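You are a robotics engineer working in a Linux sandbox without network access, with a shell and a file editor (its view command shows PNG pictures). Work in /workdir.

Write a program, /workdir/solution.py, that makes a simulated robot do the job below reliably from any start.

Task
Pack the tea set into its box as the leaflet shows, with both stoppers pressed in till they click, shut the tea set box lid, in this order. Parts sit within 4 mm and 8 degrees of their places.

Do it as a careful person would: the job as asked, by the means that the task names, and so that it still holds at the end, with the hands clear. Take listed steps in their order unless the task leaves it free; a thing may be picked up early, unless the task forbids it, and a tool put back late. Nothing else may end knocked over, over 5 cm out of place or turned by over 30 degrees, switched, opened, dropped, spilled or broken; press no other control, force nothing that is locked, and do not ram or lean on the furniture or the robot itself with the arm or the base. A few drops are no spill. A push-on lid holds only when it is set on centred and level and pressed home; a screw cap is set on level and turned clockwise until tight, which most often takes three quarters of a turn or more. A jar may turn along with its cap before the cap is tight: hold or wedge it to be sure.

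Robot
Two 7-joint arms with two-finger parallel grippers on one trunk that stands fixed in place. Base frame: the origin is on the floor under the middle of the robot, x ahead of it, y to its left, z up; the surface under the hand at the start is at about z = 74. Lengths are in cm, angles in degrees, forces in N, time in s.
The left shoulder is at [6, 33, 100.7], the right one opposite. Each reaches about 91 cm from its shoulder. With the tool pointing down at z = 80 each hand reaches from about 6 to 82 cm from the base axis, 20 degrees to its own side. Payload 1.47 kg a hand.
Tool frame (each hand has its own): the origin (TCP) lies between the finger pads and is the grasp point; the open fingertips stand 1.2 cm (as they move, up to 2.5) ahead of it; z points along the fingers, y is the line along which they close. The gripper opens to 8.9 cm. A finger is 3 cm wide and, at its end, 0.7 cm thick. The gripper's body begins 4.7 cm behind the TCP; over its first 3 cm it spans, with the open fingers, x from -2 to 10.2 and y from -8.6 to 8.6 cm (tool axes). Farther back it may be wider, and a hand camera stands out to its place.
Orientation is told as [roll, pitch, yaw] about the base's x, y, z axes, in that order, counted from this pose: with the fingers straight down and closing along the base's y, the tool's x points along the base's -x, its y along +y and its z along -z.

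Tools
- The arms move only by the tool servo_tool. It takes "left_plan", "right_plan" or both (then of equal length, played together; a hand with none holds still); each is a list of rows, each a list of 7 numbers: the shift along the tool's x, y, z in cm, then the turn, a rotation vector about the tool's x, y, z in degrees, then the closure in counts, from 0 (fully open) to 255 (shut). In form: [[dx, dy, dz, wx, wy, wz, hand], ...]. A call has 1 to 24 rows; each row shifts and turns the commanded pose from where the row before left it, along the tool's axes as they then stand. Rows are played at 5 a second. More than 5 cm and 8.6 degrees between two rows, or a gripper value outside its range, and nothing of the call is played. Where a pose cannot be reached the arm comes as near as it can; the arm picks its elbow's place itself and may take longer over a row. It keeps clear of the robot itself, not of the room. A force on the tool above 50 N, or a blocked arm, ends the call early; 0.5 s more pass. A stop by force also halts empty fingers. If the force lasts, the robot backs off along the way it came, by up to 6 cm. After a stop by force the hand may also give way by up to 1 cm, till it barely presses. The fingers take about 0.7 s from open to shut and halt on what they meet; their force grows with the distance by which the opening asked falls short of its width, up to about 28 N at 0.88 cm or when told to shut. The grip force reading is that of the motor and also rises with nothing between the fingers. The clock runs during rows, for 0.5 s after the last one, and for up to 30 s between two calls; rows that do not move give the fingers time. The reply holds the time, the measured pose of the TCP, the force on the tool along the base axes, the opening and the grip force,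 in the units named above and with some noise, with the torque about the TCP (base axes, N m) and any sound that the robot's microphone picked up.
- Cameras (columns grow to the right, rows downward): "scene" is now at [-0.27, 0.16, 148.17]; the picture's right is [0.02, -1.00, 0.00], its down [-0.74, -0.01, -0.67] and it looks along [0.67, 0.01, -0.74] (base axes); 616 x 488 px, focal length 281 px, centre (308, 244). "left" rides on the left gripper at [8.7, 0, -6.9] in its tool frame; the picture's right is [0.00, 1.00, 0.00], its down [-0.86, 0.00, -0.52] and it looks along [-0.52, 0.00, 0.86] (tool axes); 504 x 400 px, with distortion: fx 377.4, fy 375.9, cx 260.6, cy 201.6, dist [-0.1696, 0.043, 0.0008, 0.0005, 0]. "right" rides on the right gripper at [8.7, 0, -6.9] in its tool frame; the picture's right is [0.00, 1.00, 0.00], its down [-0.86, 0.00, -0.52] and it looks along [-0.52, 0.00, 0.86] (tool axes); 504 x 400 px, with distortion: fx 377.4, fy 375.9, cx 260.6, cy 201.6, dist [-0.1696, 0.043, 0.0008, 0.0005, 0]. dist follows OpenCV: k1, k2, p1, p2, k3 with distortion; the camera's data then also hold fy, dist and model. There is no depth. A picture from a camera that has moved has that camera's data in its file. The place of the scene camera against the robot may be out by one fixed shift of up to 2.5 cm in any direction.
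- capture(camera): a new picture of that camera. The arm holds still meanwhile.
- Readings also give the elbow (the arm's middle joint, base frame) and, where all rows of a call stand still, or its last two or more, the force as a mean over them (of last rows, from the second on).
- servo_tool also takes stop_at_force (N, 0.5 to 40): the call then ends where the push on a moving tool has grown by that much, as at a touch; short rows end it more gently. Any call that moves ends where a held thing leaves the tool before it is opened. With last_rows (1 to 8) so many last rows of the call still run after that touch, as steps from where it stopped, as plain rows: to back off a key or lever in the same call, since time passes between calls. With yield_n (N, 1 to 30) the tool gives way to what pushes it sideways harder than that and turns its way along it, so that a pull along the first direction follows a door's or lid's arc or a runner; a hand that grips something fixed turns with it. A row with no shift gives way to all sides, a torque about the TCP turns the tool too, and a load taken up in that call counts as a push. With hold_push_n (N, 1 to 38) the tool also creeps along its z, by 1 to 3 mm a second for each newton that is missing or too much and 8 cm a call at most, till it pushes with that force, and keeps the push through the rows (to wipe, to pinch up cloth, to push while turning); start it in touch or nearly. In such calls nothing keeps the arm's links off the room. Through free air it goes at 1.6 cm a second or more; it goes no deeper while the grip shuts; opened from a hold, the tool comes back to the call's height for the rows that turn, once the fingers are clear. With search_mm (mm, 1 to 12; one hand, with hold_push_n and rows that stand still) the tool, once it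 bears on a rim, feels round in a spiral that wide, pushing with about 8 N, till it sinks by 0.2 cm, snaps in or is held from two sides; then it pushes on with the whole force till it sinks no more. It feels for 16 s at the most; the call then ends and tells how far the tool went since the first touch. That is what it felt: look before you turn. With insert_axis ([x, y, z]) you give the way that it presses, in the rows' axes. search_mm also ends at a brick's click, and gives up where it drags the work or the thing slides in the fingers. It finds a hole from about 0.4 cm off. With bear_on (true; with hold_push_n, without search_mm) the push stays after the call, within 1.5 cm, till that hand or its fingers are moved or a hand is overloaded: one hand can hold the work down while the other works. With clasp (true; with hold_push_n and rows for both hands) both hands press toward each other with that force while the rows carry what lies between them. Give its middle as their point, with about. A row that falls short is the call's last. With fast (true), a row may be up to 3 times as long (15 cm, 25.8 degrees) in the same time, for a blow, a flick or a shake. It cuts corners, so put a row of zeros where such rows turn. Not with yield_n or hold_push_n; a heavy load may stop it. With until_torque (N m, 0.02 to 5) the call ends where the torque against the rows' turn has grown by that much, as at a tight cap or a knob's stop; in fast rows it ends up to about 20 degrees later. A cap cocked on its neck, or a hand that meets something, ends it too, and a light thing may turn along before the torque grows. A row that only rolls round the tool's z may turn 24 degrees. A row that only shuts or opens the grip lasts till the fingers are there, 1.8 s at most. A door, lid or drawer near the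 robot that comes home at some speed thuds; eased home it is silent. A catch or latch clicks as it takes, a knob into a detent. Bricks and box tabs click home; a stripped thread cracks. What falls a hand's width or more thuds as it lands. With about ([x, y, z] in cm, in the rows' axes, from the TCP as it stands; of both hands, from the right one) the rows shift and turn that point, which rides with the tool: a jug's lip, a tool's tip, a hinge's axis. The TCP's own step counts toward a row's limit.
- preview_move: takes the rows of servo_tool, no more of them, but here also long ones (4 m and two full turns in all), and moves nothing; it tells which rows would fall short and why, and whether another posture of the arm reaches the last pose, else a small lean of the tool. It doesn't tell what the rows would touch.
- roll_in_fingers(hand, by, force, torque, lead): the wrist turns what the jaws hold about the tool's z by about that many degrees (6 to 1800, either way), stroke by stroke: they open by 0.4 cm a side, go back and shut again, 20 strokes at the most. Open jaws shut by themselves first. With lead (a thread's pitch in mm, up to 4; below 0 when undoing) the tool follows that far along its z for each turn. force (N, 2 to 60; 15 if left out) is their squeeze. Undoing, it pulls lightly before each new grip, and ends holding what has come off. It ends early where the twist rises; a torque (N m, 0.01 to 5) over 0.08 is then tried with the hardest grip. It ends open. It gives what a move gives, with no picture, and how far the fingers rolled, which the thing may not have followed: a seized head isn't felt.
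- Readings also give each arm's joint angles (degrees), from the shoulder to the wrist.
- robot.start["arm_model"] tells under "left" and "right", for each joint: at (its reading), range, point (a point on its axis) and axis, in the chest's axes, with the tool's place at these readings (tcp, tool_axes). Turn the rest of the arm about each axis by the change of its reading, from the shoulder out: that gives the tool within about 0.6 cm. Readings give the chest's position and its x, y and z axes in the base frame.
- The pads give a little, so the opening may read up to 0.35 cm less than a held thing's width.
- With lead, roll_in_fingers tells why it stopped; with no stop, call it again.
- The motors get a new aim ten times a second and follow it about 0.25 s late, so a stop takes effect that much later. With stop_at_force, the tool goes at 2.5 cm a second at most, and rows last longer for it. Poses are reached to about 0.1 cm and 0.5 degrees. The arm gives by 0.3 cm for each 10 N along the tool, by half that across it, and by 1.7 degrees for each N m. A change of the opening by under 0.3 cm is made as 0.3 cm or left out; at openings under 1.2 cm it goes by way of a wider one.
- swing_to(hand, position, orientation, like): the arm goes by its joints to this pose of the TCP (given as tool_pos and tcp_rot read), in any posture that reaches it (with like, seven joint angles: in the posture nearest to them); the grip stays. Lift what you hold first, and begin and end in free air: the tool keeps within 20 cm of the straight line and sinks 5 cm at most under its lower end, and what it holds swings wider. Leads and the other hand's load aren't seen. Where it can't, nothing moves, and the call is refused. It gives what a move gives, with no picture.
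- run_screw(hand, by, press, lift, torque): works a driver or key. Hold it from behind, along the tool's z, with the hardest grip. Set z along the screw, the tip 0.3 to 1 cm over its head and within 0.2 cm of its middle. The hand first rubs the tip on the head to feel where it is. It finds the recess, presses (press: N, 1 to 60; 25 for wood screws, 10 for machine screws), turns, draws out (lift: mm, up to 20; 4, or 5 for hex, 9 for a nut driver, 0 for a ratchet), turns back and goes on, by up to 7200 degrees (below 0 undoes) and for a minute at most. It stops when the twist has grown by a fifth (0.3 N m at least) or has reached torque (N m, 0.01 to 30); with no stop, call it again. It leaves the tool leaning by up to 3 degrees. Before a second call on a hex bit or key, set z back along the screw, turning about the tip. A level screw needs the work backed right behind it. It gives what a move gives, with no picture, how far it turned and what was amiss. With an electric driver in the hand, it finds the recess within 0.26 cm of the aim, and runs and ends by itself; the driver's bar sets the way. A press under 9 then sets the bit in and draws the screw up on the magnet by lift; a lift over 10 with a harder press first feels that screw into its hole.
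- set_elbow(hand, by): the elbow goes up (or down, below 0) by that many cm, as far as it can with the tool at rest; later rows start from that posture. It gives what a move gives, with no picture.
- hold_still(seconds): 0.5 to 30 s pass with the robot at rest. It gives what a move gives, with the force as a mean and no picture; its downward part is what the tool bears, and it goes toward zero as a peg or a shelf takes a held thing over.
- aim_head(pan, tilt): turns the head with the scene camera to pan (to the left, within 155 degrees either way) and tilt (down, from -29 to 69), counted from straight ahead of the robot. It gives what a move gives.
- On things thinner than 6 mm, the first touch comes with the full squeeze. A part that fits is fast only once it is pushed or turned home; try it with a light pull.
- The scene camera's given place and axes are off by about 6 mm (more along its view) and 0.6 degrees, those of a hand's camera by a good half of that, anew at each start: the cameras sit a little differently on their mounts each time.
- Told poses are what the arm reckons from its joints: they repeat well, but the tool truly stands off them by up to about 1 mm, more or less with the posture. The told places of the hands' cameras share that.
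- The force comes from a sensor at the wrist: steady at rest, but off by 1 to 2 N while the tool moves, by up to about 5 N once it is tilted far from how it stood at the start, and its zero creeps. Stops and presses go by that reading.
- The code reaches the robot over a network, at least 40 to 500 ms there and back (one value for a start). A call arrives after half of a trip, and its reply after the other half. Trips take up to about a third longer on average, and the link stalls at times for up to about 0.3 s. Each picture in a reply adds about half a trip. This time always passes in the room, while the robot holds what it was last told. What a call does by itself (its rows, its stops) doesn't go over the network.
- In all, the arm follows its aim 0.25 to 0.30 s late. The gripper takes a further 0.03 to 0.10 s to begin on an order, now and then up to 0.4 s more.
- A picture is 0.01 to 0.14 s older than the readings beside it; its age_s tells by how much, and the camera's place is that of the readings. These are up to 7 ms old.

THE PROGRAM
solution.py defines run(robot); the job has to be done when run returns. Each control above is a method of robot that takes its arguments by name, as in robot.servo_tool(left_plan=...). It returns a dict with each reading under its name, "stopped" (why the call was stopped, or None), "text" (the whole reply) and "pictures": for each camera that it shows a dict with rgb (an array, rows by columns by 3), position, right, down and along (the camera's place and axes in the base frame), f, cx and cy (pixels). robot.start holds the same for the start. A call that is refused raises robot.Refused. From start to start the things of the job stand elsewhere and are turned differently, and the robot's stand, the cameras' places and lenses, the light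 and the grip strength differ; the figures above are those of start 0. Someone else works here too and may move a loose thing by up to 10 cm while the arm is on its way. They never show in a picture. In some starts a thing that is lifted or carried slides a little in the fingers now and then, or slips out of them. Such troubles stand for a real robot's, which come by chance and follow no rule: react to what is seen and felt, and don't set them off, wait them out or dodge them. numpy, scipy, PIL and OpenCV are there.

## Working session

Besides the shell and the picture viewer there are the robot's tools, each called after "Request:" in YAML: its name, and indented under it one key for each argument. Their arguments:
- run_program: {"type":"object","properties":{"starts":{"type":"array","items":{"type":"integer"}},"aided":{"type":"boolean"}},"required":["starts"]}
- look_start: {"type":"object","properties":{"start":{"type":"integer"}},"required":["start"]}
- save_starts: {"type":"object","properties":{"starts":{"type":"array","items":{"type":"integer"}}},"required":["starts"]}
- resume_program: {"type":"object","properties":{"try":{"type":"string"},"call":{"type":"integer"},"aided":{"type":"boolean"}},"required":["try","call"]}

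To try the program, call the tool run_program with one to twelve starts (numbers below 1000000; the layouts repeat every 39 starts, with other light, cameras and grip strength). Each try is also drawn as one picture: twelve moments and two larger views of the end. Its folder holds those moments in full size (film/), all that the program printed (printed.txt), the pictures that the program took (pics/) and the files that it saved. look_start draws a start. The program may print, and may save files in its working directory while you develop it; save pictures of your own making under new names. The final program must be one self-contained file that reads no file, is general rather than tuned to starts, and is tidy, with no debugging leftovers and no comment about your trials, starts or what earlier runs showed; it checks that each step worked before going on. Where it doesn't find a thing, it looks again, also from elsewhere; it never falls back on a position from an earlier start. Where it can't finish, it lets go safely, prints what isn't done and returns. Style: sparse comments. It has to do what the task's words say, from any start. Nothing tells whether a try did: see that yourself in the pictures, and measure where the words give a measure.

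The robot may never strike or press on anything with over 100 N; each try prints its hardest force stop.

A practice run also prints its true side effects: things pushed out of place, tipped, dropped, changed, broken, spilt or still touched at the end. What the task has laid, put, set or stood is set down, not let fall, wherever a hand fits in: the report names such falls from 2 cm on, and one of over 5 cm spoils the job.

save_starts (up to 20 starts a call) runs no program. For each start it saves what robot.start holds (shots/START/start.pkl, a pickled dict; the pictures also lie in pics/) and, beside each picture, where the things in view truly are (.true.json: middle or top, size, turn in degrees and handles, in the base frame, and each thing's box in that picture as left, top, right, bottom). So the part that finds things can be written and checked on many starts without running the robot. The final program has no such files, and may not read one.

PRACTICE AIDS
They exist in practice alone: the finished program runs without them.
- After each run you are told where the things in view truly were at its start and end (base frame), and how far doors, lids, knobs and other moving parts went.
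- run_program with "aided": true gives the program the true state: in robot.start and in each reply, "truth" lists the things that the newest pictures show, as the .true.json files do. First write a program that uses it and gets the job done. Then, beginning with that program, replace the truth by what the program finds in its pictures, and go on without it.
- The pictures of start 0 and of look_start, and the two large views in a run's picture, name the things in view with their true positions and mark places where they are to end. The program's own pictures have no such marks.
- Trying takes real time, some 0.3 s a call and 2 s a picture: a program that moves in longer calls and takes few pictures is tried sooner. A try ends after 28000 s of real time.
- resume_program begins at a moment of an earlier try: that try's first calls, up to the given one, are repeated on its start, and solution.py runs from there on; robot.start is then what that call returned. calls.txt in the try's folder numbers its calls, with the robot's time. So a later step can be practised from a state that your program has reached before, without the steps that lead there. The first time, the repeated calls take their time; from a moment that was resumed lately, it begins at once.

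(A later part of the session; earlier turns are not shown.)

```bash
cd /workdir/dev; grep -n "fit_part(" ../src/*.py | cut -c1-170; cat > c23.py <<'EOF'
from ed import *
sub(C,"""def fit_part(view, kind, pose, spread, spans, marks=False, axes=None):
    def edges_at(_, T):""","""def fit_part(views, kind, pose, spread, spans, marks=False, axes=None):
    def edges_at(view, T):""")
sub(C,"return fit([view], edges_at, pose, spread, spans, axes=axes)","return fit(views, edges_at, pose, spread, spans, axes=axes)")
sub(C,"pose = fit_part(view, kind, pose @","pose = fit_part([view], kind, pose @")
sub(C,"agree = fit_part(view, kind, pose, (1, 1","agree = fit_part([view], kind, pose, (1, 1")
sub(G,"close, pose = view.but(covered=0 * view.covered, solids=fingers), tool","close, pose = [view.but(covered=0 * view.covered, solids=fingers)], tool")
cut(G,"    def measure(self, view, part, rise):","    def carry(",'''    def measure(self, views, part, rise):
        """Fit a part that is in the box. Gives the share of its edges that agree."""
        kind, world, boxes = part.kind, self.world, []
        for view in views:
            self.refit_box(view)
            boxes.append(world.box)
        foam = cuboid(world.box, (-HALF_X, HALF_X), (-HALF_Y, HALF_Y), (0, FOAM))
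        views = [view.but(pose=world.box @ inverse(box) @ view.pose, solids=view.solids + [foam])
                 for view, box in zip(views, boxes)]
        spread = (0.3, 0.3, rise, 2, 2 * len(views), 4 * (kind is SCOOP))
        part.pose, agree = fit_part(views, kind, part.pose, spread, (0.5, 0.25, 0.12))
        for view in views if len(kind.marks) else ():
            turned, clarity = turn_of(view, kind, part.pose)
            if clarity * view.scale(part.at) > max(part.turn_weight, 1.8):
                part.pose, part.turn_weight = turned, clarity * view.scale(part.at)
        return agree

    def sits_well(self, arm, part):
        """Whether a packed part is as the leaflet shows. In any doubt, a look from another side decides."""
        kind, views = part.kind, [self.look(arm)]

        def well():
            part.pose, part.turn_weight = self.world.seat_pose(part.seat), 0
            agree = self.measure(views, part, 0.12 * len(views))
            off = inverse(self.world.seat_pose(part.seat)) @ part.pose
            return (agree > 0.4 and norm(off[:3, 3]) < 0.38 and lean_of(off) < (1.5 if kind is SCOOP else 5)
                    and abs(wrap(yaw_of(off), kind.period or 1)) < 5.5)

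        if well() and part.turn_seen and kind is not SCOOP:
            return True
        with suppress(Mishap):
            views.append(self.close_up(part.at + UP * kind.belly, 19, views))
        return well()

''')
sub(G,"self.measure(view, part, 0.02)","self.measure([view], part, 0.02)")
sub(G,"""        if not self.sits_well(self.look(way.arm), part) and part.kind not in STOPPERS:
            part.seat, part.trust, part.pose[2, 3] = None, 1.0, self.world.seat_pose(seat)[2, 3]
            raise Mishap(f'the {part.kind.name} does not sit well')
""","""        if not self.sits_well(way.arm, part) and part.kind not in STOPPERS:
            self.misfits[seat] += 1
            if self.misfits[seat] < PUTTINGS:
                part.seat, part.trust = None, 1.0
            raise Mishap(f'the {part.kind.name} does not sit well')
""")
sub(G,"RESETTINGS = 2      # how often a part that does not sit well is put in anew","PUTTINGS = 4        # how often a part is put in before it is left as it sits")
sub(G,"self.tries, self.resettings =","self.tries, self.misfits =")
cut(G,"        if inside := [part for part in parts","        ways = {part","        parts = [part for part in parts if not self.world.on_table(part.at)] or parts\n")
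sub(G,"for seat, count in self.resettings.items() if count > RESETTINGS]","for seat, count in self.misfits.items() if count >= PUTTINGS]")
sub(A,"    @property\n    def at(self):","    @property\n    def turn_seen(self):\n        return self.turn_weight > 2.7 or not len(self.kind.marks)\n\n    @property\n    def at(self):")
cut(G,"        for looks in range(4):","        return way\n\n    def inspect","""        for looks in range(5):
            way = self.planner.way(part, target, self.free_arms())
            if way is None:
                raise Mishap(f'no grip for the {part.kind.name}')
            hover = shifted(way.take, UP * HOVER)
            if looks and norm((way.arm.state - hover) * [1, 1, 1, 0.06, 0.06]) < 1.5:
                break
            self.travel(way.arm, hover, part.gape)
            if looks < 4:
                self.inspect(self.look(way.arm), part)
            if looks == 0 and not part.turn_seen:
                self.inspect(self.close_up(part.at + UP * part.kind.height, 17), part)
""")
sub(F,"""                away = np.abs(takes - arm.state)
""","""                if kind is SCOOP and self.world.in_box(target[:3, 3]):
                    putting[(short > 0) | (TILTS > 24)] = np.inf
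                away = np.abs(takes - arm.state)
""")
sub(G,"""            if match > 0.33:
                part = Part(kind, pose, {kind: 1e3}, 1.0)
""","""            if match > 0.33:
                for place in (world.seat_pose(seat)[:3, 3] for seat in world.empty_seats() if seat.kind is kind):
                    if lean_of(pose) < 12 and norm((place - pose[:3, 3])[:2]) < 0.7:
                        pose = frame(place, yaw_of(pose))
                part = Part(kind, pose, {kind: 1e3}, 1.0)
""")
sub(T,"        caller = sys._getframe(1).f_code.co_name\n","        caller = sys._getframe(1).f_code.co_name\n")
EOF
./py c23.py
cat > ts2.py <<'EOF'
from pics import *
import sys
# two-view fit of the seated scoop, and one-view turn of the seated pot lid
class PK:
    measure=Packer.measure;refit_box=Packer.refit_box
for run in sorted(glob.glob('/workdir/runs/04[56]*/pics.pkl')+glob.glob('/workdir/runs/024*/pics.pkl')):
    P=pics(run.split('/')[-2]);name=run.split('/')[-2]
    for kind,tn in((SCOOP,'bamboo scoop'),(POT_LID,'celadon pot lid')):
      j=next(j for j,s in enumerate(SEATS) if s.kind is kind)
      idx=[i for i,p in enumerate(P) if p['side']!='scene' and any(q[2]==j for q in p['parts']) and 'lid' not in ' '.join(p['who'])]
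      if not idx: continue
      i0=idx[0];t=[t for t in P[i0]['truth'] if t['name']==tn]
      def mk(i):
        v=mkview(P[i]);v.solids=box_solids(P[i]['box'],108);return v
      def go(ids):
        pk=PK();w=pk.world=World();w.box=P[i0]['box'];part=Part(kind,w.seat_pose(SEATS[j]),seat=SEATS[j])
        w.parts=[part]+[Part(next(k for k in KINDS if k.name==n),T,seat=SEATS[s]) for n,T,s in P[ids[-1]]['parts'] if s is not None and s!=j]
        a=pk.measure([mk(i) for i in ids],part,0.12*len(ids));return a,twist(inverse(w.seat_pose(SEATS[j]))@part.pose),part.turn_weight
      if not t: continue
      if kind is POT_LID:
        a,d,tw=go([i0]);print(name,'potlid true yaw',round(wrap(t[0]['yaw']-yaw_of(P[i0]['box']))),'meas',d,'tw %.1f'%tw);continue
      at=np.array(t[0]['centre']);v0=mk(i0)
      cand=[i for i in idx[1:] if not P[i]['load'] and mk(i).depth(at)<26 and mk(i).shows(apply(frame(at,t[0]['yaw']),[(-5.5,0,0),(0,0,0),(5.5,0,0)])).all()]
      if not cand: continue
      i1=min(cand,key=lambda i:(mk(i).position-at)@(v0.position-at)/norm(mk(i).position-at))
      print(name,'scoop true tilt',t[0]['tilt'],'one %.2f'%go([i0])[0],go([i0])[1],'two %.2f'%go([i0,i1])[0],go([i0,i1])[1])
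EOF
./py ts2.py | sort -k2,2 -s
```

```text
../src/c_vision.py:201:def fit_part(view, kind, pose, spread, spans, marks=False, axes=None):
../src/c_vision.py:229:    pose = fit_part(view, kind, pose @ frame(turn=turns[best]), (0.1, 0.1, 0.05, 1, 1, 3), (0.15, 0.1), True)[0]
../src/c_vision.py:351:            pose, agree = fit_part(view, kind, pose, (1, 1, 0, 0, 0, 0 if kind.round else 10), (0.3, 0.2, 0.15))
../src/g_job.py:271:        rough = fit_part(close, kind, pose, (0.5, 0.1, 0.5, 1, 5, 0), (1.0, 0.5, 0.2), False, pads)[0]
../src/g_job.py:272:        firm, slid = (fit_part(close, kind, start, (0.08, 0.05, 0.05, 0.3, 1 + 2 * jolted, 2 * turn), (0.25, 0.15, 0.1), True, pads)
../src/g_job.py:345:        part.pose, agree = fit_part(view, kind, part.pose, (0.3, 0.3, rise, 2, 2, 4 * (kind is SCOOP)), (0.5, 0.25, 0.12))
024_start12 potlid true yaw 0 meas [ 0.06  0.05 -0.03  0.43 -0.28 -2.57] tw 37.8
024_start2 potlid true yaw 0 meas [-0.03  0.12  0.01  0.72 -0.14  5.47] tw 5.6
024_start24 potlid true yaw 0 meas [ 0.1  -0.06  0.02 -0.48  0.12 -2.18] tw 38.0
024_start33 potlid true yaw 0 meas [-0.27 -0.1  -0.05 -0.16 -1.27  2.35] tw 24.4
024_start5 potlid true yaw 2 meas [-0.17  0.24  0.02 -1.4   0.42  9.34] tw 13.5
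024_start8 potlid true yaw 1 meas [-0.15 -0.16  0.05 -0.69 -1.4   1.43] tw 32.3
045_start42 potlid true yaw 0 meas [ 0.04  0.07 -0.01  0.32  0.27  0.  ] tw 0.0
045_start54 potlid true yaw 1 meas [ 0.01 -0.02  0.14 -1.98 -0.11  1.86] tw 36.5
045_start64 potlid true yaw 2 meas [ 0.09  0.1   0.05 -0.04 -0.61  0.73] tw 27.7
045_start65 potlid true yaw 1 meas [ 0.09  0.    0.07 -1.02 -0.29 -5.84] tw 25.4
045_start69 potlid true yaw 0 meas [-0.03 -0.07  0.04 -1.13  0.31 -0.  ] tw 0.0
045_start76 potlid true yaw -2 meas [ 0.17  0.11 -0.14  2.46 -1.52 -1.56] tw 23.2
046_start0 potlid true yaw 1 meas [ 0.1   0.05  0.07 -0.2  -0.27 -1.89] tw 21.7
046_start1 potlid true yaw 0 meas [ 0.17  0.02  0.15 -0.65  0.11  7.53] tw 41.5
046_start13 potlid true yaw 1 meas [ 0.02 -0.01  0.12  0.08  2.04  2.32] tw 29.8
046_start2 potlid true yaw 1 meas [ 0.13  0.02  0.03 -0.03  0.95  0.  ] tw 0.0
046_start4 potlid true yaw 0 meas [ 0.01  0.1   0.08 -0.61 -0.41 -0.  ] tw 0.0
046_start50 potlid true yaw 3 meas [0.05 0.05 0.14 3.12 1.42 0.64] tw 42.3
046_start53 potlid true yaw 2 meas [ 0.09  0.08  0.07 -0.12 -0.3   2.97] tw 26.3
046_start6 potlid true yaw 0 meas [ 0.08  0.08 -0.01  0.33  0.3   1.72] tw 41.4
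024_start2 scoop true tilt 0 one 0.98 [ 0.07  0.    0.07 -0.04 -0.09  1.02] two 0.97 [-0.01 -0.01 -0.04 -0.14 -0.19  1.05]
024_start24 scoop true tilt 0 one 1.00 [ 0.06  0.01 -0.02 -0.07  0.5  -0.15] two 0.98 [ 0.08  0.02 -0.08 -0.33  0.01 -0.07]
045_start54 scoop true tilt 0 one 1.00 [-0.03 -0.05 -0.07  0.15 -0.63 -0.04] two 0.74 [-0.06 -0.03  0.21  0.09 -0.15 -0.09]
046_start2 scoop true tilt 0 one 0.93 [ 0.07  0.1   0.06 -0.09 -0.65 -0.11] two 0.93 [ 0.05  0.05  0.14 -0.57 -1.58 -0.24]
046_start4 scoop true tilt 3 one 1.00 [-0.01  0.02  0.12 -0.03 -1.73  0.04] two 0.99 [-0.02  0.05  0.24  0.09 -2.82  0.09]
046_start53 scoop true tilt 3 one 0.75 [ 0.13 -0.01  0.01 -0.04 -0.38 -0.54] two 0.67 [ 0.12 -0.04 -0.16 -0.38  1.39  0.2 ]
```

```bash
cd /workdir/dev; cat > c24.py <<'EOF'
from ed import *
sub(G,"""            self.misfits[seat] += 1
            if self.misfits[seat] < PUTTINGS:
                part.seat, part.trust = None, 1.0
""","""            part.seat, part.trust = None, 1.0
""")
sub(G,"PUTTINGS = 4        # how often a part is put in before it is left as it sits","RESETTINGS = 4      # how often a part that does not sit well is taken up again")
sub(G,"self.tries, self.misfits =","self.tries, self.resettings =")
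sub(G,"        parts = [part for part in parts if not self.world.on_table(part.at)] or parts\n","""        if inside := [part for part in parts if norm(part.at - self.world.seat_pose(seat)[:3, 3]) < 0.8 and not part.toppled]:
            self.resettings[seat] += 1
            if self.resettings[seat] > RESETTINGS:
                inside[0].seat = seat
                return
        parts = inside or [part for part in parts if not self.world.on_table(part.at)] or parts
""")
sub(G,"for seat, count in self.misfits.items() if count >= PUTTINGS]","for seat, count in self.resettings.items() if count > RESETTINGS]")
sub(G,"kind.period or 1)) < 5.5)","kind.period or 1)) < (12 if kind is POT_LID else 5.5))")
sub(G,"for limit in (6, 10):","for limit in (7, 12):")
sub('dev/stubs.py',"Packer.check_box=","Part.turn_seen=True\nPacker.check_box=")
EOF
./py c24.py; sh build.sh; timeout 550 ./py mock.py 4 14 5 3 25 30 15 35 37 20 | cut -c1-200
```

```text
4 calls 281 pics 43 cpu 26 lid 0  S:scoop | Lr0 | !281 The tea set is packed and the lid is shut.
14 calls 332 pics 51 cpu 43 lid 0  S:potx2 | Lr20 | S:scoopx3 | hook r -20 | Ll0 | !332 The tea set is packed and the lid is shut.
5 calls 285 pics 44 cpu 27 lid 0  S:scoop | hook r -15 | Ll0 | !285 The tea set is packed and the lid is shut.
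3 calls 305 pics 50 cpu 28 lid 0  S:pitcher | S:scoop | hook r -25 | Lr92 | Ll0 | !305 The tea set is packed and the lid is shut.
25 calls 381 pics 56 cpu 47 lid 0  S:scoopx7 | Ll20 | stroke r | S:cup | Ll45 | hook r -30 | Lr0 | unreached [46.  4. 79.  0. 40.]x2 | !381 The tea set is packed and the lid is shut.
30 calls 282 pics 45 cpu 34 lid 0  S:scoop | hook r -20 | Lr0 | unreached [44.  0. 79. -5. 40.]x2 | !282 The tea set is packed and the lid is shut.
15 calls 367 pics 54 cpu 54 lid 0  S:white caddy | S:pot | S:tea petx2 | Ll60x2 | Lr45 | Ll108 | Lr0 | !367 The tea set is packed and the lid is shut.
35 calls 283 pics 45 cpu 31 lid 0  S:scoop | Ll0 | !283 The tea set is packed and the lid is shut.
37 calls 293 pics 46 cpu 29 lid 0  S:pot lid | Lr92 | Ll0 | !293 The tea set is packed and the lid is shut.
20 calls 349 pics 52 cpu 43 lid 0  S:pitcher | S:white stopperx2 | Ll20 | Ll0 | !349 The tea set is packed and the lid is shut.
```

```bash
cd /workdir; ls src dev | head -120; wc -l src/*.py solution.py; cat dev/build.sh
```

```text
dev:
b1.py
b2.py
b3.py
b4.py
b5.py
b6.py
b7.py
b8.py
ba.py
ba2.py
build.sh
c1.py
c10.py
c11.py
c12.py
c13.py
c14.py
c15.py
c16.py
c17.py
c18.py
c19.py
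c2.py
c20.py
c21.py
c22.py
c23.py
c24.py
c3.py
c4.py
c5.py
c6.py
c7.py
c8.py
c9.py
cal0.pkl
cam.py
close.py
col.py
crop.py
cturn.py
d1.py
d2.py
d3.py
d4.py
d5.py
d6.py
d7.py
d8.py
data.py
e1.py
e2.py
ed.py
ed1.py
exp_common.py
false.png
feat.py
feat2.py
feat3.py
fin.py
flip.py
grid.py
k0.py
kin.py
la.py
lay.py
lay2.py
lay3.py
lib0.py
load.py
lv.py
m0.png
m1.png
m2.png
m3.png
miss.png
mk.py
mkclose.py
mkexp.py
mkset.py
mock.py
mont.py
mont2.py
ortho.py
pics.py
pit2.py
pot2.py
potset.py
prof.py
prof2.py
pset.py
pt.py
pt2.py
py
replay.py
resume.py
show.py
side.py
side2.py
st1.py
stubs.py
sumrun.py
t.py
t1.py
t2.py
t3.py
t4.py
t69.py
tany.py
tbox.py
tclose.py
tclose2.py
tdet.py
tgrip.py
thead.py
tlid.py
tlid3.py
tlid4.py
tlid5.py
   354 src/a_models.py
   230 src/b_arm.py
   429 src/c_vision.py
    86 src/d_scene.py
   197 src/e_world.py
   372 src/f_plan.py
   723 src/g_job.py
  2491 solution.py
  4882 total
#!/bin/sh
cd /workdir; cat src/*.py > solution.py; [ "$1" = final ] || cat dev/trace.py >> solution.py; python3 -c "import ast;ast.parse(open('solution.py').read())"
```

Request:
run_program:
  starts: [4,53,5,7,8,9,10,12]
  aided: true

```text
start 4: the program ran to its end; ended at 601 s after 378 calls; force stops 0; side effects: none; picture: runs/047_start4/film.png
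truly, at the start (base frame, cm): tea set box middle [66.1, -5.8, 75.8], turned -91.0 degrees; celadon pot middle [86.5, 33.0, 76.4], turned -74.0 degrees; celadon pot lid middle [78.0, 18.8, 75.4], turned 164.0 degrees; celadon pitcher middle [70.7, -31.9, 76.6], turned -111.0 degrees; celadon strainer middle [71.8, -51.6, 75.2], turned 21.0 degrees; small caddy middle [61.6, 36.6, 76.5], turned -82.0 degrees; small caddy middle [68.7, -41.6, 76.5], turned 152.0 degrees; celadon cup middle [50.6, 20.1, 75.5], turned 129.0 degrees; celadon cup middle [61.9, 28.9, 75.5], turned 85.0 degrees; celadon cup middle [50.3, 29.5, 75.5], turned 12.0 degrees; celadon cup middle [49.2, -3.6, 75.5], turned 33.0 degrees; celadon cup middle [58.0, -30.0, 75.5], turned 86.0 degrees; celadon cup middle [49.4, -49.2, 75.5], turned 125.0 degrees; clay tea pet middle [77.4, 30.3, 75.4], turned -179.0 degrees; clay lid rest middle [61.3, -51.6, 75.3], turned 86.0 degrees; bamboo scoop middle [81.5, -42.0, 74.7], turned 108.0 degrees
truly, at the end (base frame, cm): tea set box middle [66.1, -5.9, 75.8], turned -91.0 degrees; celadon pot middle [72.3, -2.3, 77.2], turned -91.0 degrees; celadon pitcher middle [72.1, -12.0, 77.4], turned -89.0 degrees; celadon strainer middle [72.2, -12.1, 80.2], turned 35.0 degrees; small caddy middle [72.1, -19.5, 77.3], turned -179.0 degrees; celadon cup middle [59.0, -8.7, 77.4], turned 130.0 degrees; celadon cup middle [59.2, -2.9, 77.4], turned 100.0 degrees; celadon cup middle [58.9, -20.3, 77.4], turned 70.0 degrees; clay lid rest middle [65.1, -17.9, 77.5], turned 85.0 degrees; bamboo scoop middle [64.8, -6.3, 77.5], turned 90.0 degrees; caddy stopper middle [72.1, -19.5, 80.1], turned 109.0 degrees; tea set box lid middle [66.1, -5.9, 81.1], turned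 to -0.0 degrees (shut 0.0, open 108.0)
truly, parts that move: tea set box lid turns from 0 (shut) to 108 (open) degrees: -0 at the start, -0 to -0 on the way, -0 at the end
[378] The tea set is packed and the lid is shut.
calls 378 pics 75 cpu 37

start 53: the program ran to its end; ended at 715 s after 458 calls; force stops 0; side effects: none; picture: runs/047_start53/film.png
truly, at the start (base frame, cm): tea set box middle [60.0, 14.0, 75.8], turned -90.0 degrees; celadon pot middle [81.3, 32.4, 76.4], turned -18.0 degrees; celadon pot lid middle [64.6, 38.9, 75.4], turned -103.0 degrees; celadon pitcher middle [58.2, -30.5, 76.6], turned 64.0 degrees; celadon strainer middle [79.5, -26.0, 75.2], turned -6.0 degrees; small caddy middle [73.4, 48.9, 76.5], turned -104.0 degrees; small caddy middle [47.0, -27.7, 76.5], turned -89.0 degrees; celadon cup middle [47.6, 39.5, 75.5], turned -77.0 degrees; celadon cup middle [54.5, 49.8, 75.5], turned 134.0 degrees; celadon cup middle [44.1, 23.9, 75.5], turned -5.0 degrees; celadon cup middle [44.3, -4.2, 75.5], turned 11.0 degrees; celadon cup middle [56.1, -20.0, 75.5], turned 73.0 degrees; celadon cup middle [43.2, 7.4, 75.5], turned 14.0 degrees; clay tea pet middle [56.3, 39.4, 75.4], turned -159.0 degrees; clay lid rest middle [62.2, -9.7, 75.3], turned 176.0 degrees; bamboo scoop middle [80.0, -9.2, 74.7], turned -92.0 degrees
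truly, at the end (base frame, cm): tea set box middle [60.1, 14.0, 75.8], turned -90.0 degrees; celadon pot middle [66.0, 17.6, 77.2], turned -94.0 degrees; celadon pot lid middle [66.1, 16.8, 80.0], turned -88.0 degrees; celadon pitcher middle [66.1, 7.9, 77.4], turned -89.0 degrees; celadon strainer middle [66.1, 7.9, 80.2], turned 10.0 degrees; small caddy middle [66.0, 27.6, 77.3], turned -134.0 degrees; small caddy middle [66.1, 0.3, 77.3], turned -60.0 degrees; celadon cup middle [53.0, 16.9, 77.4], turned -62.0 degrees; celadon cup middle [53.0, 11.1, 77.4], turned 134.0 degrees; celadon cup middle [53.0, 22.8, 77.4], turned 70.0 degrees; celadon cup middle [53.0, 5.2, 77.4], turned 55.0 degrees; bamboo scoop middle [58.8, 13.5, 77.5], turned 90.0 degrees; caddy stopper middle [66.0, 27.6, 80.1], turned 40.0 degrees; caddy stopper middle [66.1, 0.3, 80.1], turned 6.0 degrees; tea set box lid middle [60.0, 14.0, 81.1], turned to -0.0 degrees (shut 0.0, open 108.0); cup box middle [50.5, -44.5, 76.2], turned -87.0 degrees
truly, parts that move: tea set box lid turns from 0 (shut) to 108 (open) degrees: -0 at the start, -0 to -0 on the way, -0 at the end
[312] Setback: lifting the tea pet was stopped: stopped in row 5 (left hand): the held thing left the tool; the commanded pose is now the measured one
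[458] The tea set is packed and the lid is shut.
calls 458 pics 87 cpu 63

start 5: the program ran to its end; ended at 605 s after 403 calls; force stops 0; side effects: none; picture: runs/047_start5/film.png
truly, at the start (base frame, cm): tea set box middle [63.7, 9.3, 75.8], turned -91.0 degrees; celadon pot middle [79.8, 41.4, 76.4], turned -126.0 degrees; celadon pot lid middle [43.9, 35.8, 75.4], turned 92.0 degrees; celadon pitcher middle [67.2, -13.9, 76.6], turned 102.0 degrees; celadon strainer middle [74.9, -33.6, 75.2], turned 123.0 degrees; small caddy middle [65.9, 44.6, 76.5], turned 85.0 degrees; small caddy middle [64.2, -24.4, 76.5], turned 19.0 degrees; celadon cup middle [52.2, 32.3, 75.5], turned 93.0 degrees; celadon cup middle [54.4, 44.6, 75.5], turned 101.0 degrees; celadon cup middle [68.7, 35.9, 75.5], turned 51.0 degrees; celadon cup middle [58.9, -14.1, 75.5], turned 85.0 degrees; celadon cup middle [42.0, -28.4, 75.5], turned 12.0 degrees; celadon cup middle [50.5, -21.4, 75.5], turned -152.0 degrees; clay tea pet middle [46.4, 44.2, 75.4], turned -99.0 degrees; clay lid rest middle [59.2, -37.1, 75.3], turned -30.0 degrees; bamboo scoop middle [76.3, -16.6, 74.7], turned 103.0 degrees
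truly, at the end (base frame, cm): tea set box middle [63.7, 9.3, 75.8], turned -91.0 degrees; celadon pot middle [69.9, 12.9, 77.2], turned -92.0 degrees; celadon pot lid middle [70.1, 12.2, 80.0], turned -91.0 degrees; celadon pitcher middle [69.6, 3.1, 77.4], turned -92.0 degrees; celadon strainer middle [69.6, 3.0, 80.2], turned 136.0 degrees; small caddy middle [70.1, 22.9, 77.3], turned 55.0 degrees; small caddy middle [69.3, -4.5, 77.3], turned 48.0 degrees; celadon cup middle [57.0, 18.4, 77.4], turned 89.0 degrees; celadon cup middle [56.8, 12.4, 77.4], turned 65.0 degrees; celadon cup middle [56.5, 0.6, 77.4], turned 84.0 degrees; celadon cup middle [56.6, 6.5, 77.4], turned -79.0 degrees; bamboo scoop middle [62.4, 8.9, 77.5], turned 89.0 degrees; caddy stopper middle [70.1, 22.9, 80.1], turned 21.0 degrees; caddy stopper middle [69.3, -4.5, 80.1], turned -165.0 degrees; tea set box lid middle [63.7, 9.3, 81.1], turned to -0.0 degrees (shut 0.0, open 108.0); cup box middle [50.5, -49.5, 76.2], turned -87.0 degrees
truly, parts that move: tea set box lid turns from 0 (shut) to 108 (open) degrees: -0 at the start, -0 to -0 on the way, -0 at the end
[108] Setback: the left hand did not arrive: stopped (left hand): the held thing left the tool; the commanded pose is now the measured one
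[194] Setback: the pot lid is not where it was seen
[196] Setback: the pot lid is not where it was seen
[403] The tea set is packed and the lid is shut.
calls 403 pics 83 cpu 49

start 7: the program ran to its end; ended at 720 s after 461 calls; force stops 0; side effects: none; picture: runs/047_start7/film.png
truly, at the start (base frame, cm): tea set box middle [59.7, 6.1, 75.8], turned 91.0 degrees; celadon pot middle [69.4, 42.2, 76.4], turned -11.0 degrees; celadon pot lid middle [75.6, 30.9, 75.4], turned 167.0 degrees; celadon pitcher middle [35.6, -24.4, 76.6], turned 148.0 degrees; celadon strainer middle [59.1, -37.9, 75.2], turned -33.0 degrees; small caddy middle [49.3, 34.6, 76.5], turned 104.0 degrees; small caddy middle [43.4, -15.3, 76.5], turned -174.0 degrees; celadon cup middle [40.4, 6.0, 75.5], turned -168.0 degrees; celadon cup middle [58.5, 33.1, 75.5], turned -167.0 degrees; celadon cup middle [41.2, 25.4, 75.5], turned 102.0 degrees; celadon cup middle [52.4, -27.2, 75.5], turned 15.0 degrees; celadon cup middle [39.9, -35.3, 75.5], turned -172.0 degrees; celadon cup middle [33.9, -6.1, 75.5], turned -100.0 degrees; clay tea pet middle [45.5, 43.6, 75.4], turned -136.0 degrees; clay lid rest middle [33.0, -37.9, 75.3], turned 139.0 degrees; bamboo scoop middle [66.3, -18.4, 74.7], turned 171.0 degrees
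truly, at the end (base frame, cm): tea set box middle [59.6, 6.1, 75.8], turned 91.0 degrees; celadon pot middle [53.7, 2.4, 77.2], turned 91.0 degrees; celadon pot lid middle [53.7, 3.1, 80.0], turned 92.0 degrees; celadon pitcher middle [53.5, 12.1, 77.4], turned 92.0 degrees; celadon strainer middle [53.7, 12.2, 80.2], turned -38.0 degrees; small caddy middle [54.0, -7.7, 77.3], turned 106.0 degrees; small caddy middle [53.3, 19.8, 77.3], turned -126.0 degrees; clay tea pet middle [60.8, -5.8, 77.6], turned -89.0 degrees; clay lid rest middle [60.3, 18.1, 77.5], turned 140.0 degrees; bamboo scoop middle [60.9, 6.6, 77.5], turned -89.0 degrees; caddy stopper middle [54.0, -7.7, 80.1], turned 54.0 degrees; caddy stopper middle [53.3, 19.8, 80.1], turned 89.0 degrees; tea set box lid middle [59.7, 6.1, 81.1], turned to -0.0 degrees (shut 0.0, open 108.0); cup box middle [40.5, -49.5, 76.2], turned -87.0 degrees; tea brick middle [50.0, -49.5, 75.3], turned -87.0 degrees; brown carton left bottom flap middle [40.8, -68.0, 74.8], turned to 0.0 degrees (shut 90.0, open 0.0)
truly, parts that move: tea set box lid turns from 0 (shut) to 108 (open) degrees: -0 at the start, -0 to -0 on the way, -0 at the end; brown carton left bottom flap turns from 90 (shut) to 0 (open) degrees: 0 at the start, 0 to 0 on the way, 0 at the end
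[316] Setback: the left hand did not arrive: None
[459] The tea set is packed and the lid is shut.
calls 459 pics 84 cpu 43

start 8: the program ran to its end; ended at 709 s after 450 calls; force stops 0; side effects: none; picture: runs/047_start8/film.png
truly, at the start (base frame, cm): tea set box middle [61.1, -1.0, 75.8], turned 6.0 degrees; celadon pot middle [56.9, 33.2, 76.4], turned -99.0 degrees; celadon pitcher middle [63.9, -21.7, 76.6], turned 15.0 degrees; celadon strainer middle [34.8, -33.1, 75.2], turned 40.0 degrees; small caddy middle [47.4, 31.4, 76.5], turned -106.0 degrees; small caddy middle [32.4, -21.9, 76.5], turned 118.0 degrees; celadon cup middle [41.0, 19.6, 75.5], turned 104.0 degrees; celadon cup middle [37.5, 33.1, 75.5], turned 85.0 degrees; celadon cup middle [30.0, 16.5, 75.5], turned 128.0 degrees; celadon cup middle [43.8, -23.3, 75.5], turned 97.0 degrees; celadon cup middle [44.8, -34.2, 75.5], turned 16.0 degrees; celadon cup middle [35.6, -13.0, 75.5], turned 103.0 degrees; clay tea pet middle [30.6, 31.1, 75.4], turned -88.0 degrees; clay lid rest middle [55.3, -32.8, 75.3], turned -55.0 degrees; bamboo scoop middle [62.9, -43.2, 74.7], turned -73.0 degrees; caddy stopper middle [50.4, 22.7, 75.1], turned -5.0 degrees
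truly, at the end (base frame, cm): tea set box middle [61.2, -0.9, 75.8], turned 6.0 degrees; small caddy middle [47.0, 3.4, 77.3], turned -114.0 degrees; celadon cup middle [76.6, -6.4, 77.4], turned 140.0 degrees; clay tea pet middle [49.4, -3.2, 77.6], turned -85.0 degrees; caddy stopper middle [47.0, 3.4, 80.1], turned 9.0 degrees; tea set box lid middle [61.2, -1.0, 81.1], turned to -0.0 degrees (shut 0.0, open 108.0); cup box middle [35.5, -59.5, 76.2], turned -87.0 degrees; tea brick middle [45.0, -59.5, 75.3], turned -87.0 degrees
truly, parts that move: tea set box lid turns from 0 (shut) to 108 (open) degrees: -0 at the start, -0 to -0 on the way, -0 at the end
[380] Setback: the fingers missed the cup
[449] The tea set is packed and the lid is shut.
calls 449 pics 79 cpu 52

start 9: the program ran to its end; ended at 670 s after 433 calls; force stops 0; side effects: none; picture: runs/047_start9/film.png
truly, at the start (base frame, cm): tea set box middle [57.5, 14.1, 75.8], turned -84.0 degrees; celadon pot middle [69.9, 49.6, 76.4], turned -159.0 degrees; celadon pot lid middle [48.7, 38.5, 75.4], turned 166.0 degrees; celadon pitcher middle [62.3, -10.3, 76.6], turned -85.0 degrees; celadon strainer middle [55.5, -34.0, 75.2], turned -69.0 degrees; small caddy middle [39.0, 30.7, 76.5], turned 64.0 degrees; small caddy middle [58.3, -18.5, 76.5], turned 2.0 degrees; celadon cup middle [40.2, 41.1, 75.5], turned 11.0 degrees; celadon cup middle [39.7, 21.0, 75.5], turned 81.0 degrees; celadon cup middle [79.5, 34.6, 75.5], turned -143.0 degrees; celadon cup middle [38.3, -6.0, 75.5], turned -56.0 degrees; celadon cup middle [53.7, -10.7, 75.5], turned 103.0 degrees; celadon cup middle [40.1, 7.9, 75.5], turned 90.0 degrees; clay tea pet middle [56.2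, 43.4, 75.4], turned -117.0 degrees; clay lid rest middle [48.6, -18.4, 75.3], turned 151.0 degrees; bamboo scoop middle [70.3, -24.4, 74.7], turned 96.0 degrees
truly, at the end (base frame, cm): tea set box middle [57.6, 14.1, 75.8], turned -84.0 degrees; celadon pot middle [63.2, 18.2, 77.2], turned -83.0 degrees; celadon pot lid middle [63.4, 17.5, 80.0], turned -85.0 degrees; celadon pitcher middle [64.1, 8.5, 77.4], turned -83.0 degrees; celadon strainer middle [64.2, 8.5, 80.2], turned -48.0 degrees; small caddy middle [62.3, 28.3, 77.3], turned 70.0 degrees; small caddy middle [64.9, 1.1, 77.3], turned 4.0 degrees; celadon cup middle [50.3, 16.3, 77.4], turned 31.0 degrees; celadon cup middle [49.6, 22.3, 77.4], turned 99.0 degrees; celadon cup middle [50.8, 10.5, 77.4], turned -51.0 degrees; celadon cup middle [51.4, 4.6, 77.4], turned 110.0 degrees; bamboo scoop middle [56.3, 13.5, 77.5], turned 95.0 degrees; caddy stopper middle [62.3, 28.3, 80.1], turned -55.0 degrees; caddy stopper middle [64.9, 1.1, 80.1], turned -105.0 degrees; tea set box lid middle [57.5, 14.1, 81.1], turned to -0.0 degrees (shut 0.0, open 108.0); cup box middle [45.5, -44.5, 76.2], turned -87.0 degrees
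truly, parts that move: tea set box lid turns from 0 (shut) to 108 (open) degrees: -0 at the start, -0 to -0 on the way, -0 at the end
[64] Setback: the white caddy is not where it was seen
[433] The tea set is packed and the lid is shut.
calls 433 pics 88 cpu 49

start 10: the program ran to its end; ended at 749 s after 441 calls; force stops 0; side effects: none; picture: runs/047_start10/film.png
truly, at the start (base frame, cm): tea set box middle [51.8, 8.2, 75.8], turned -91.0 degrees; celadon pot middle [66.0, 42.2, 76.4], turned -90.0 degrees; celadon pot lid middle [55.6, 35.1, 75.4], turned 72.0 degrees; celadon pitcher middle [64.2, -16.9, 76.6], turned 23.0 degrees; celadon strainer middle [61.0, -30.3, 75.2], turned 63.0 degrees; small caddy middle [81.2, 39.2, 76.5], turned 156.0 degrees; small caddy middle [58.6, -40.0, 76.5], turned 7.0 degrees; celadon cup middle [48.6, 33.2, 75.5], turned 86.0 degrees; celadon cup middle [57.6, 46.4, 75.5], turned 107.0 degrees; celadon cup middle [40.0, 35.2, 75.5], turned 169.0 degrees; celadon cup middle [50.1, -17.3, 75.5], turned 73.0 degrees; celadon cup middle [42.0, -26.9, 75.5], turned -68.0 degrees; celadon cup middle [40.9, -18.7, 75.5], turned 8.0 degrees; clay lid rest middle [52.5, -32.7, 75.3], turned 48.0 degrees; bamboo scoop middle [74.2, -15.0, 74.7], turned 85.0 degrees; caddy stopper middle [66.1, 31.2, 75.1], turned 87.0 degrees
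truly, at the end (base frame, cm): tea set box middle [51.9, 8.1, 75.8], turned -91.0 degrees; tea set box lid middle [51.8, 8.1, 81.1], turned to -0.0 degrees (shut 0.0, open 108.0); cup box middle [45.5, -49.5, 76.2], turned -87.0 degrees
truly, parts that move: tea set box lid turns from 0 (shut) to 108 (open) degrees: -0 at the start, -0 to -0 on the way, -0 at the end
[441] The tea set is packed and the lid is shut.
calls 441 pics 87 cpu 53

start 12: the program ran to its end; ended at 849 s after 424 calls; force stops 0; side effects: none; picture: runs/047_start12/film.png
truly, at the start (base frame, cm): tea set box middle [54.8, -5.7, 75.8], turned -91.0 degrees; celadon pot middle [67.3, 28.3, 76.4], turned 92.0 degrees; celadon pitcher middle [70.6, -48.8, 76.6], turned 6.0 degrees; celadon strainer middle [63.3, -38.9, 75.2], turned -108.0 degrees; small caddy middle [49.7, -38.8, 76.5], turned 112.0 degrees; celadon cup middle [53.6, 22.9, 75.5], turned 157.0 degrees; celadon cup middle [37.9, -4.5, 75.5], turned -124.0 degrees; celadon cup middle [40.4, 22.3, 75.5], turned 177.0 degrees; celadon cup middle [51.3, -53.7, 75.5], turned 14.0 degrees; celadon cup middle [39.6, -47.7, 75.5], turned 127.0 degrees; celadon cup middle [50.4, -30.1, 75.5], turned 88.0 degrees; clay tea pet middle [39.3, 11.2, 75.4], turned -176.0 degrees; clay lid rest middle [40.7, -36.2, 75.3], turned -156.0 degrees; bamboo scoop middle [73.0, -35.5, 74.7], turned -93.0 degrees; caddy stopper middle [40.5, 33.7, 75.1], turned 21.0 degrees; caddy stopper middle [62.1, -49.9, 75.1], turned 42.0 degrees
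truly, at the end (base frame, cm): tea set box middle [55.0, -5.6, 75.8], turned -91.0 degrees; celadon pot middle [61.0, -2.1, 77.2], turned -91.0 degrees; celadon pot lid middle [60.8, -2.9, 80.0], turned -91.0 degrees; celadon pitcher middle [60.7, -11.8, 77.4], turned -93.0 degrees; celadon strainer middle [60.8, -11.8, 80.2], turned -109.0 degrees; celadon cup middle [48.0, 3.2, 77.4], turned -128.0 degrees; celadon cup middle [47.9, -2.6, 77.4], turned -168.0 degrees; clay tea pet middle [54.3, 6.3, 77.6], turned 179.0 degrees; clay lid rest middle [53.9, -17.6, 77.5], turned -157.0 degrees; bamboo scoop middle [53.6, -6.1, 77.5], turned -91.0 degrees; tea set box lid middle [54.9, -5.6, 81.1], turned to -0.0 degrees (shut 0.0, open 108.0); cup box middle [45.5, -64.5, 76.2], turned -87.0 degrees
truly, parts that move: tea set box lid turns from 0 (shut) to 108 (open) degrees: 108 at the start, -0 to 108 on the way, -0 at the end
[424] The tea set is packed and the lid is shut.
calls 424 pics 78 cpu 59
```

```bash
cd /workdir/dev; ./py sumrun.py 047; ./py fin.py 047; cat fin.py | head -70
```

```text
4(4) 378 calls: 147 rim black stopper
5(5) 403 calls: 108 LEFT TOOL | 108! left hand did not arrive: stopped (left hand): the hel | 108 LEFT TOOL | 194! pot lid is not where it was seen | 196! pot lid is not where it was seen | 210 sit pot lid True [-0.1, 0.3, -0.04] y1 t0
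7(7) 459 calls: 316! left hand did not arrive: None
8(8) 449 calls: 380! fingers missed the cup
9(9) 433 calls: 64! white caddy is not where it was seen
10(10) 441 calls: 104 sit pitcher True [-0.12, 0.12, -0.01] y6 t0
12(12) 424 calls: 
53(14) 458 calls: 292 rim scoop | 312 LEFT TOOL | 312! Setback: lifting the tea pet was stopped: stopped in row 5 (left ha | 312 LEFT TOOL
047_start4 75 unseen [] worst 0.26 
047_start5 83 unseen [] worst 0.34 pot lid@82 [-0.05  0.33  0.06] y0 t0
047_start7 84 unseen [] worst 0.24 
047_start8 79 unseen [] worst 0.16 
047_start9 88 unseen [] worst 0.20 
047_start10 87 unseen [] worst 0.22 pitcher@86 [-0.13  0.13 -0.02] y6 t0
047_start12 78 unseen [] worst 0.33 pot lid@77 [ 0.2  -0.25  0.06] y0 t0
047_start53 87 unseen [] worst 0.19 
# last known true state of each packed part against its seat, from the truth beside the pictures
from pics import *
import os,sys
NAMES={'celadon pot':POT,'celadon pot lid':POT_LID,'celadon pitcher':PITCHER,'celadon strainer':STRAINER,'small caddy':WHITE_CADDY,'celadon cup':CUP,'clay tea pet':PET,'clay lid rest':REST,'bamboo scoop':SCOOP,'caddy stopper':WHITE_STOPPER}
BIAS={PET:0.15,SCOOP:-0.08,POT_LID:-0.08}
for run in sorted(glob.glob('/workdir/runs/%s*/pics.pkl'%sys.argv[1]),key=lambda d:int(d.split('start')[1].split('/')[0])):
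    P=pickle.load(open(run,'rb'));last={};w=World()
    for i,p in enumerate(P):
        b=[t for t in p['truth'] if t['name']=='tea set box']
        if not b: continue
        w.box=frame([*b[0]['centre'][:2],74],yaw_of(p['box']))
        for t in p['truth']:
            k=NAMES.get(t['name'])
            if k is None: continue
            for j,s in enumerate(SEATS):
                if s.kind.profile==k.profile:
                    T=w.seat_pose(s);d=(np.array(t['centre'])-apply(T,(-0.75*(k is POT),0,k.height/2+BIAS.get(k,0))))@T[:3,:3]
                    if norm(d)<1.5: last[j]=(i,d,round(wrap(t['yaw']-yaw_of(T),k.period or 1e-9)),t.get('tilt'))
    bad=['%s@%d %s y%d t%s'%(SEATS[j].kind.name,i,d.round(2),y,t) for j,(i,d,y,t) in last.items() if norm(d)>0.3 or abs(y)>4 or t>3]
    print(run.split('/')[-2],len(P),'unseen',[SEATS[j].kind.name for j in range(17) if j not in last],'worst %.2f'%max([norm(v[1]) for v in last.values()] or [0]),' | '.join(bad))
```

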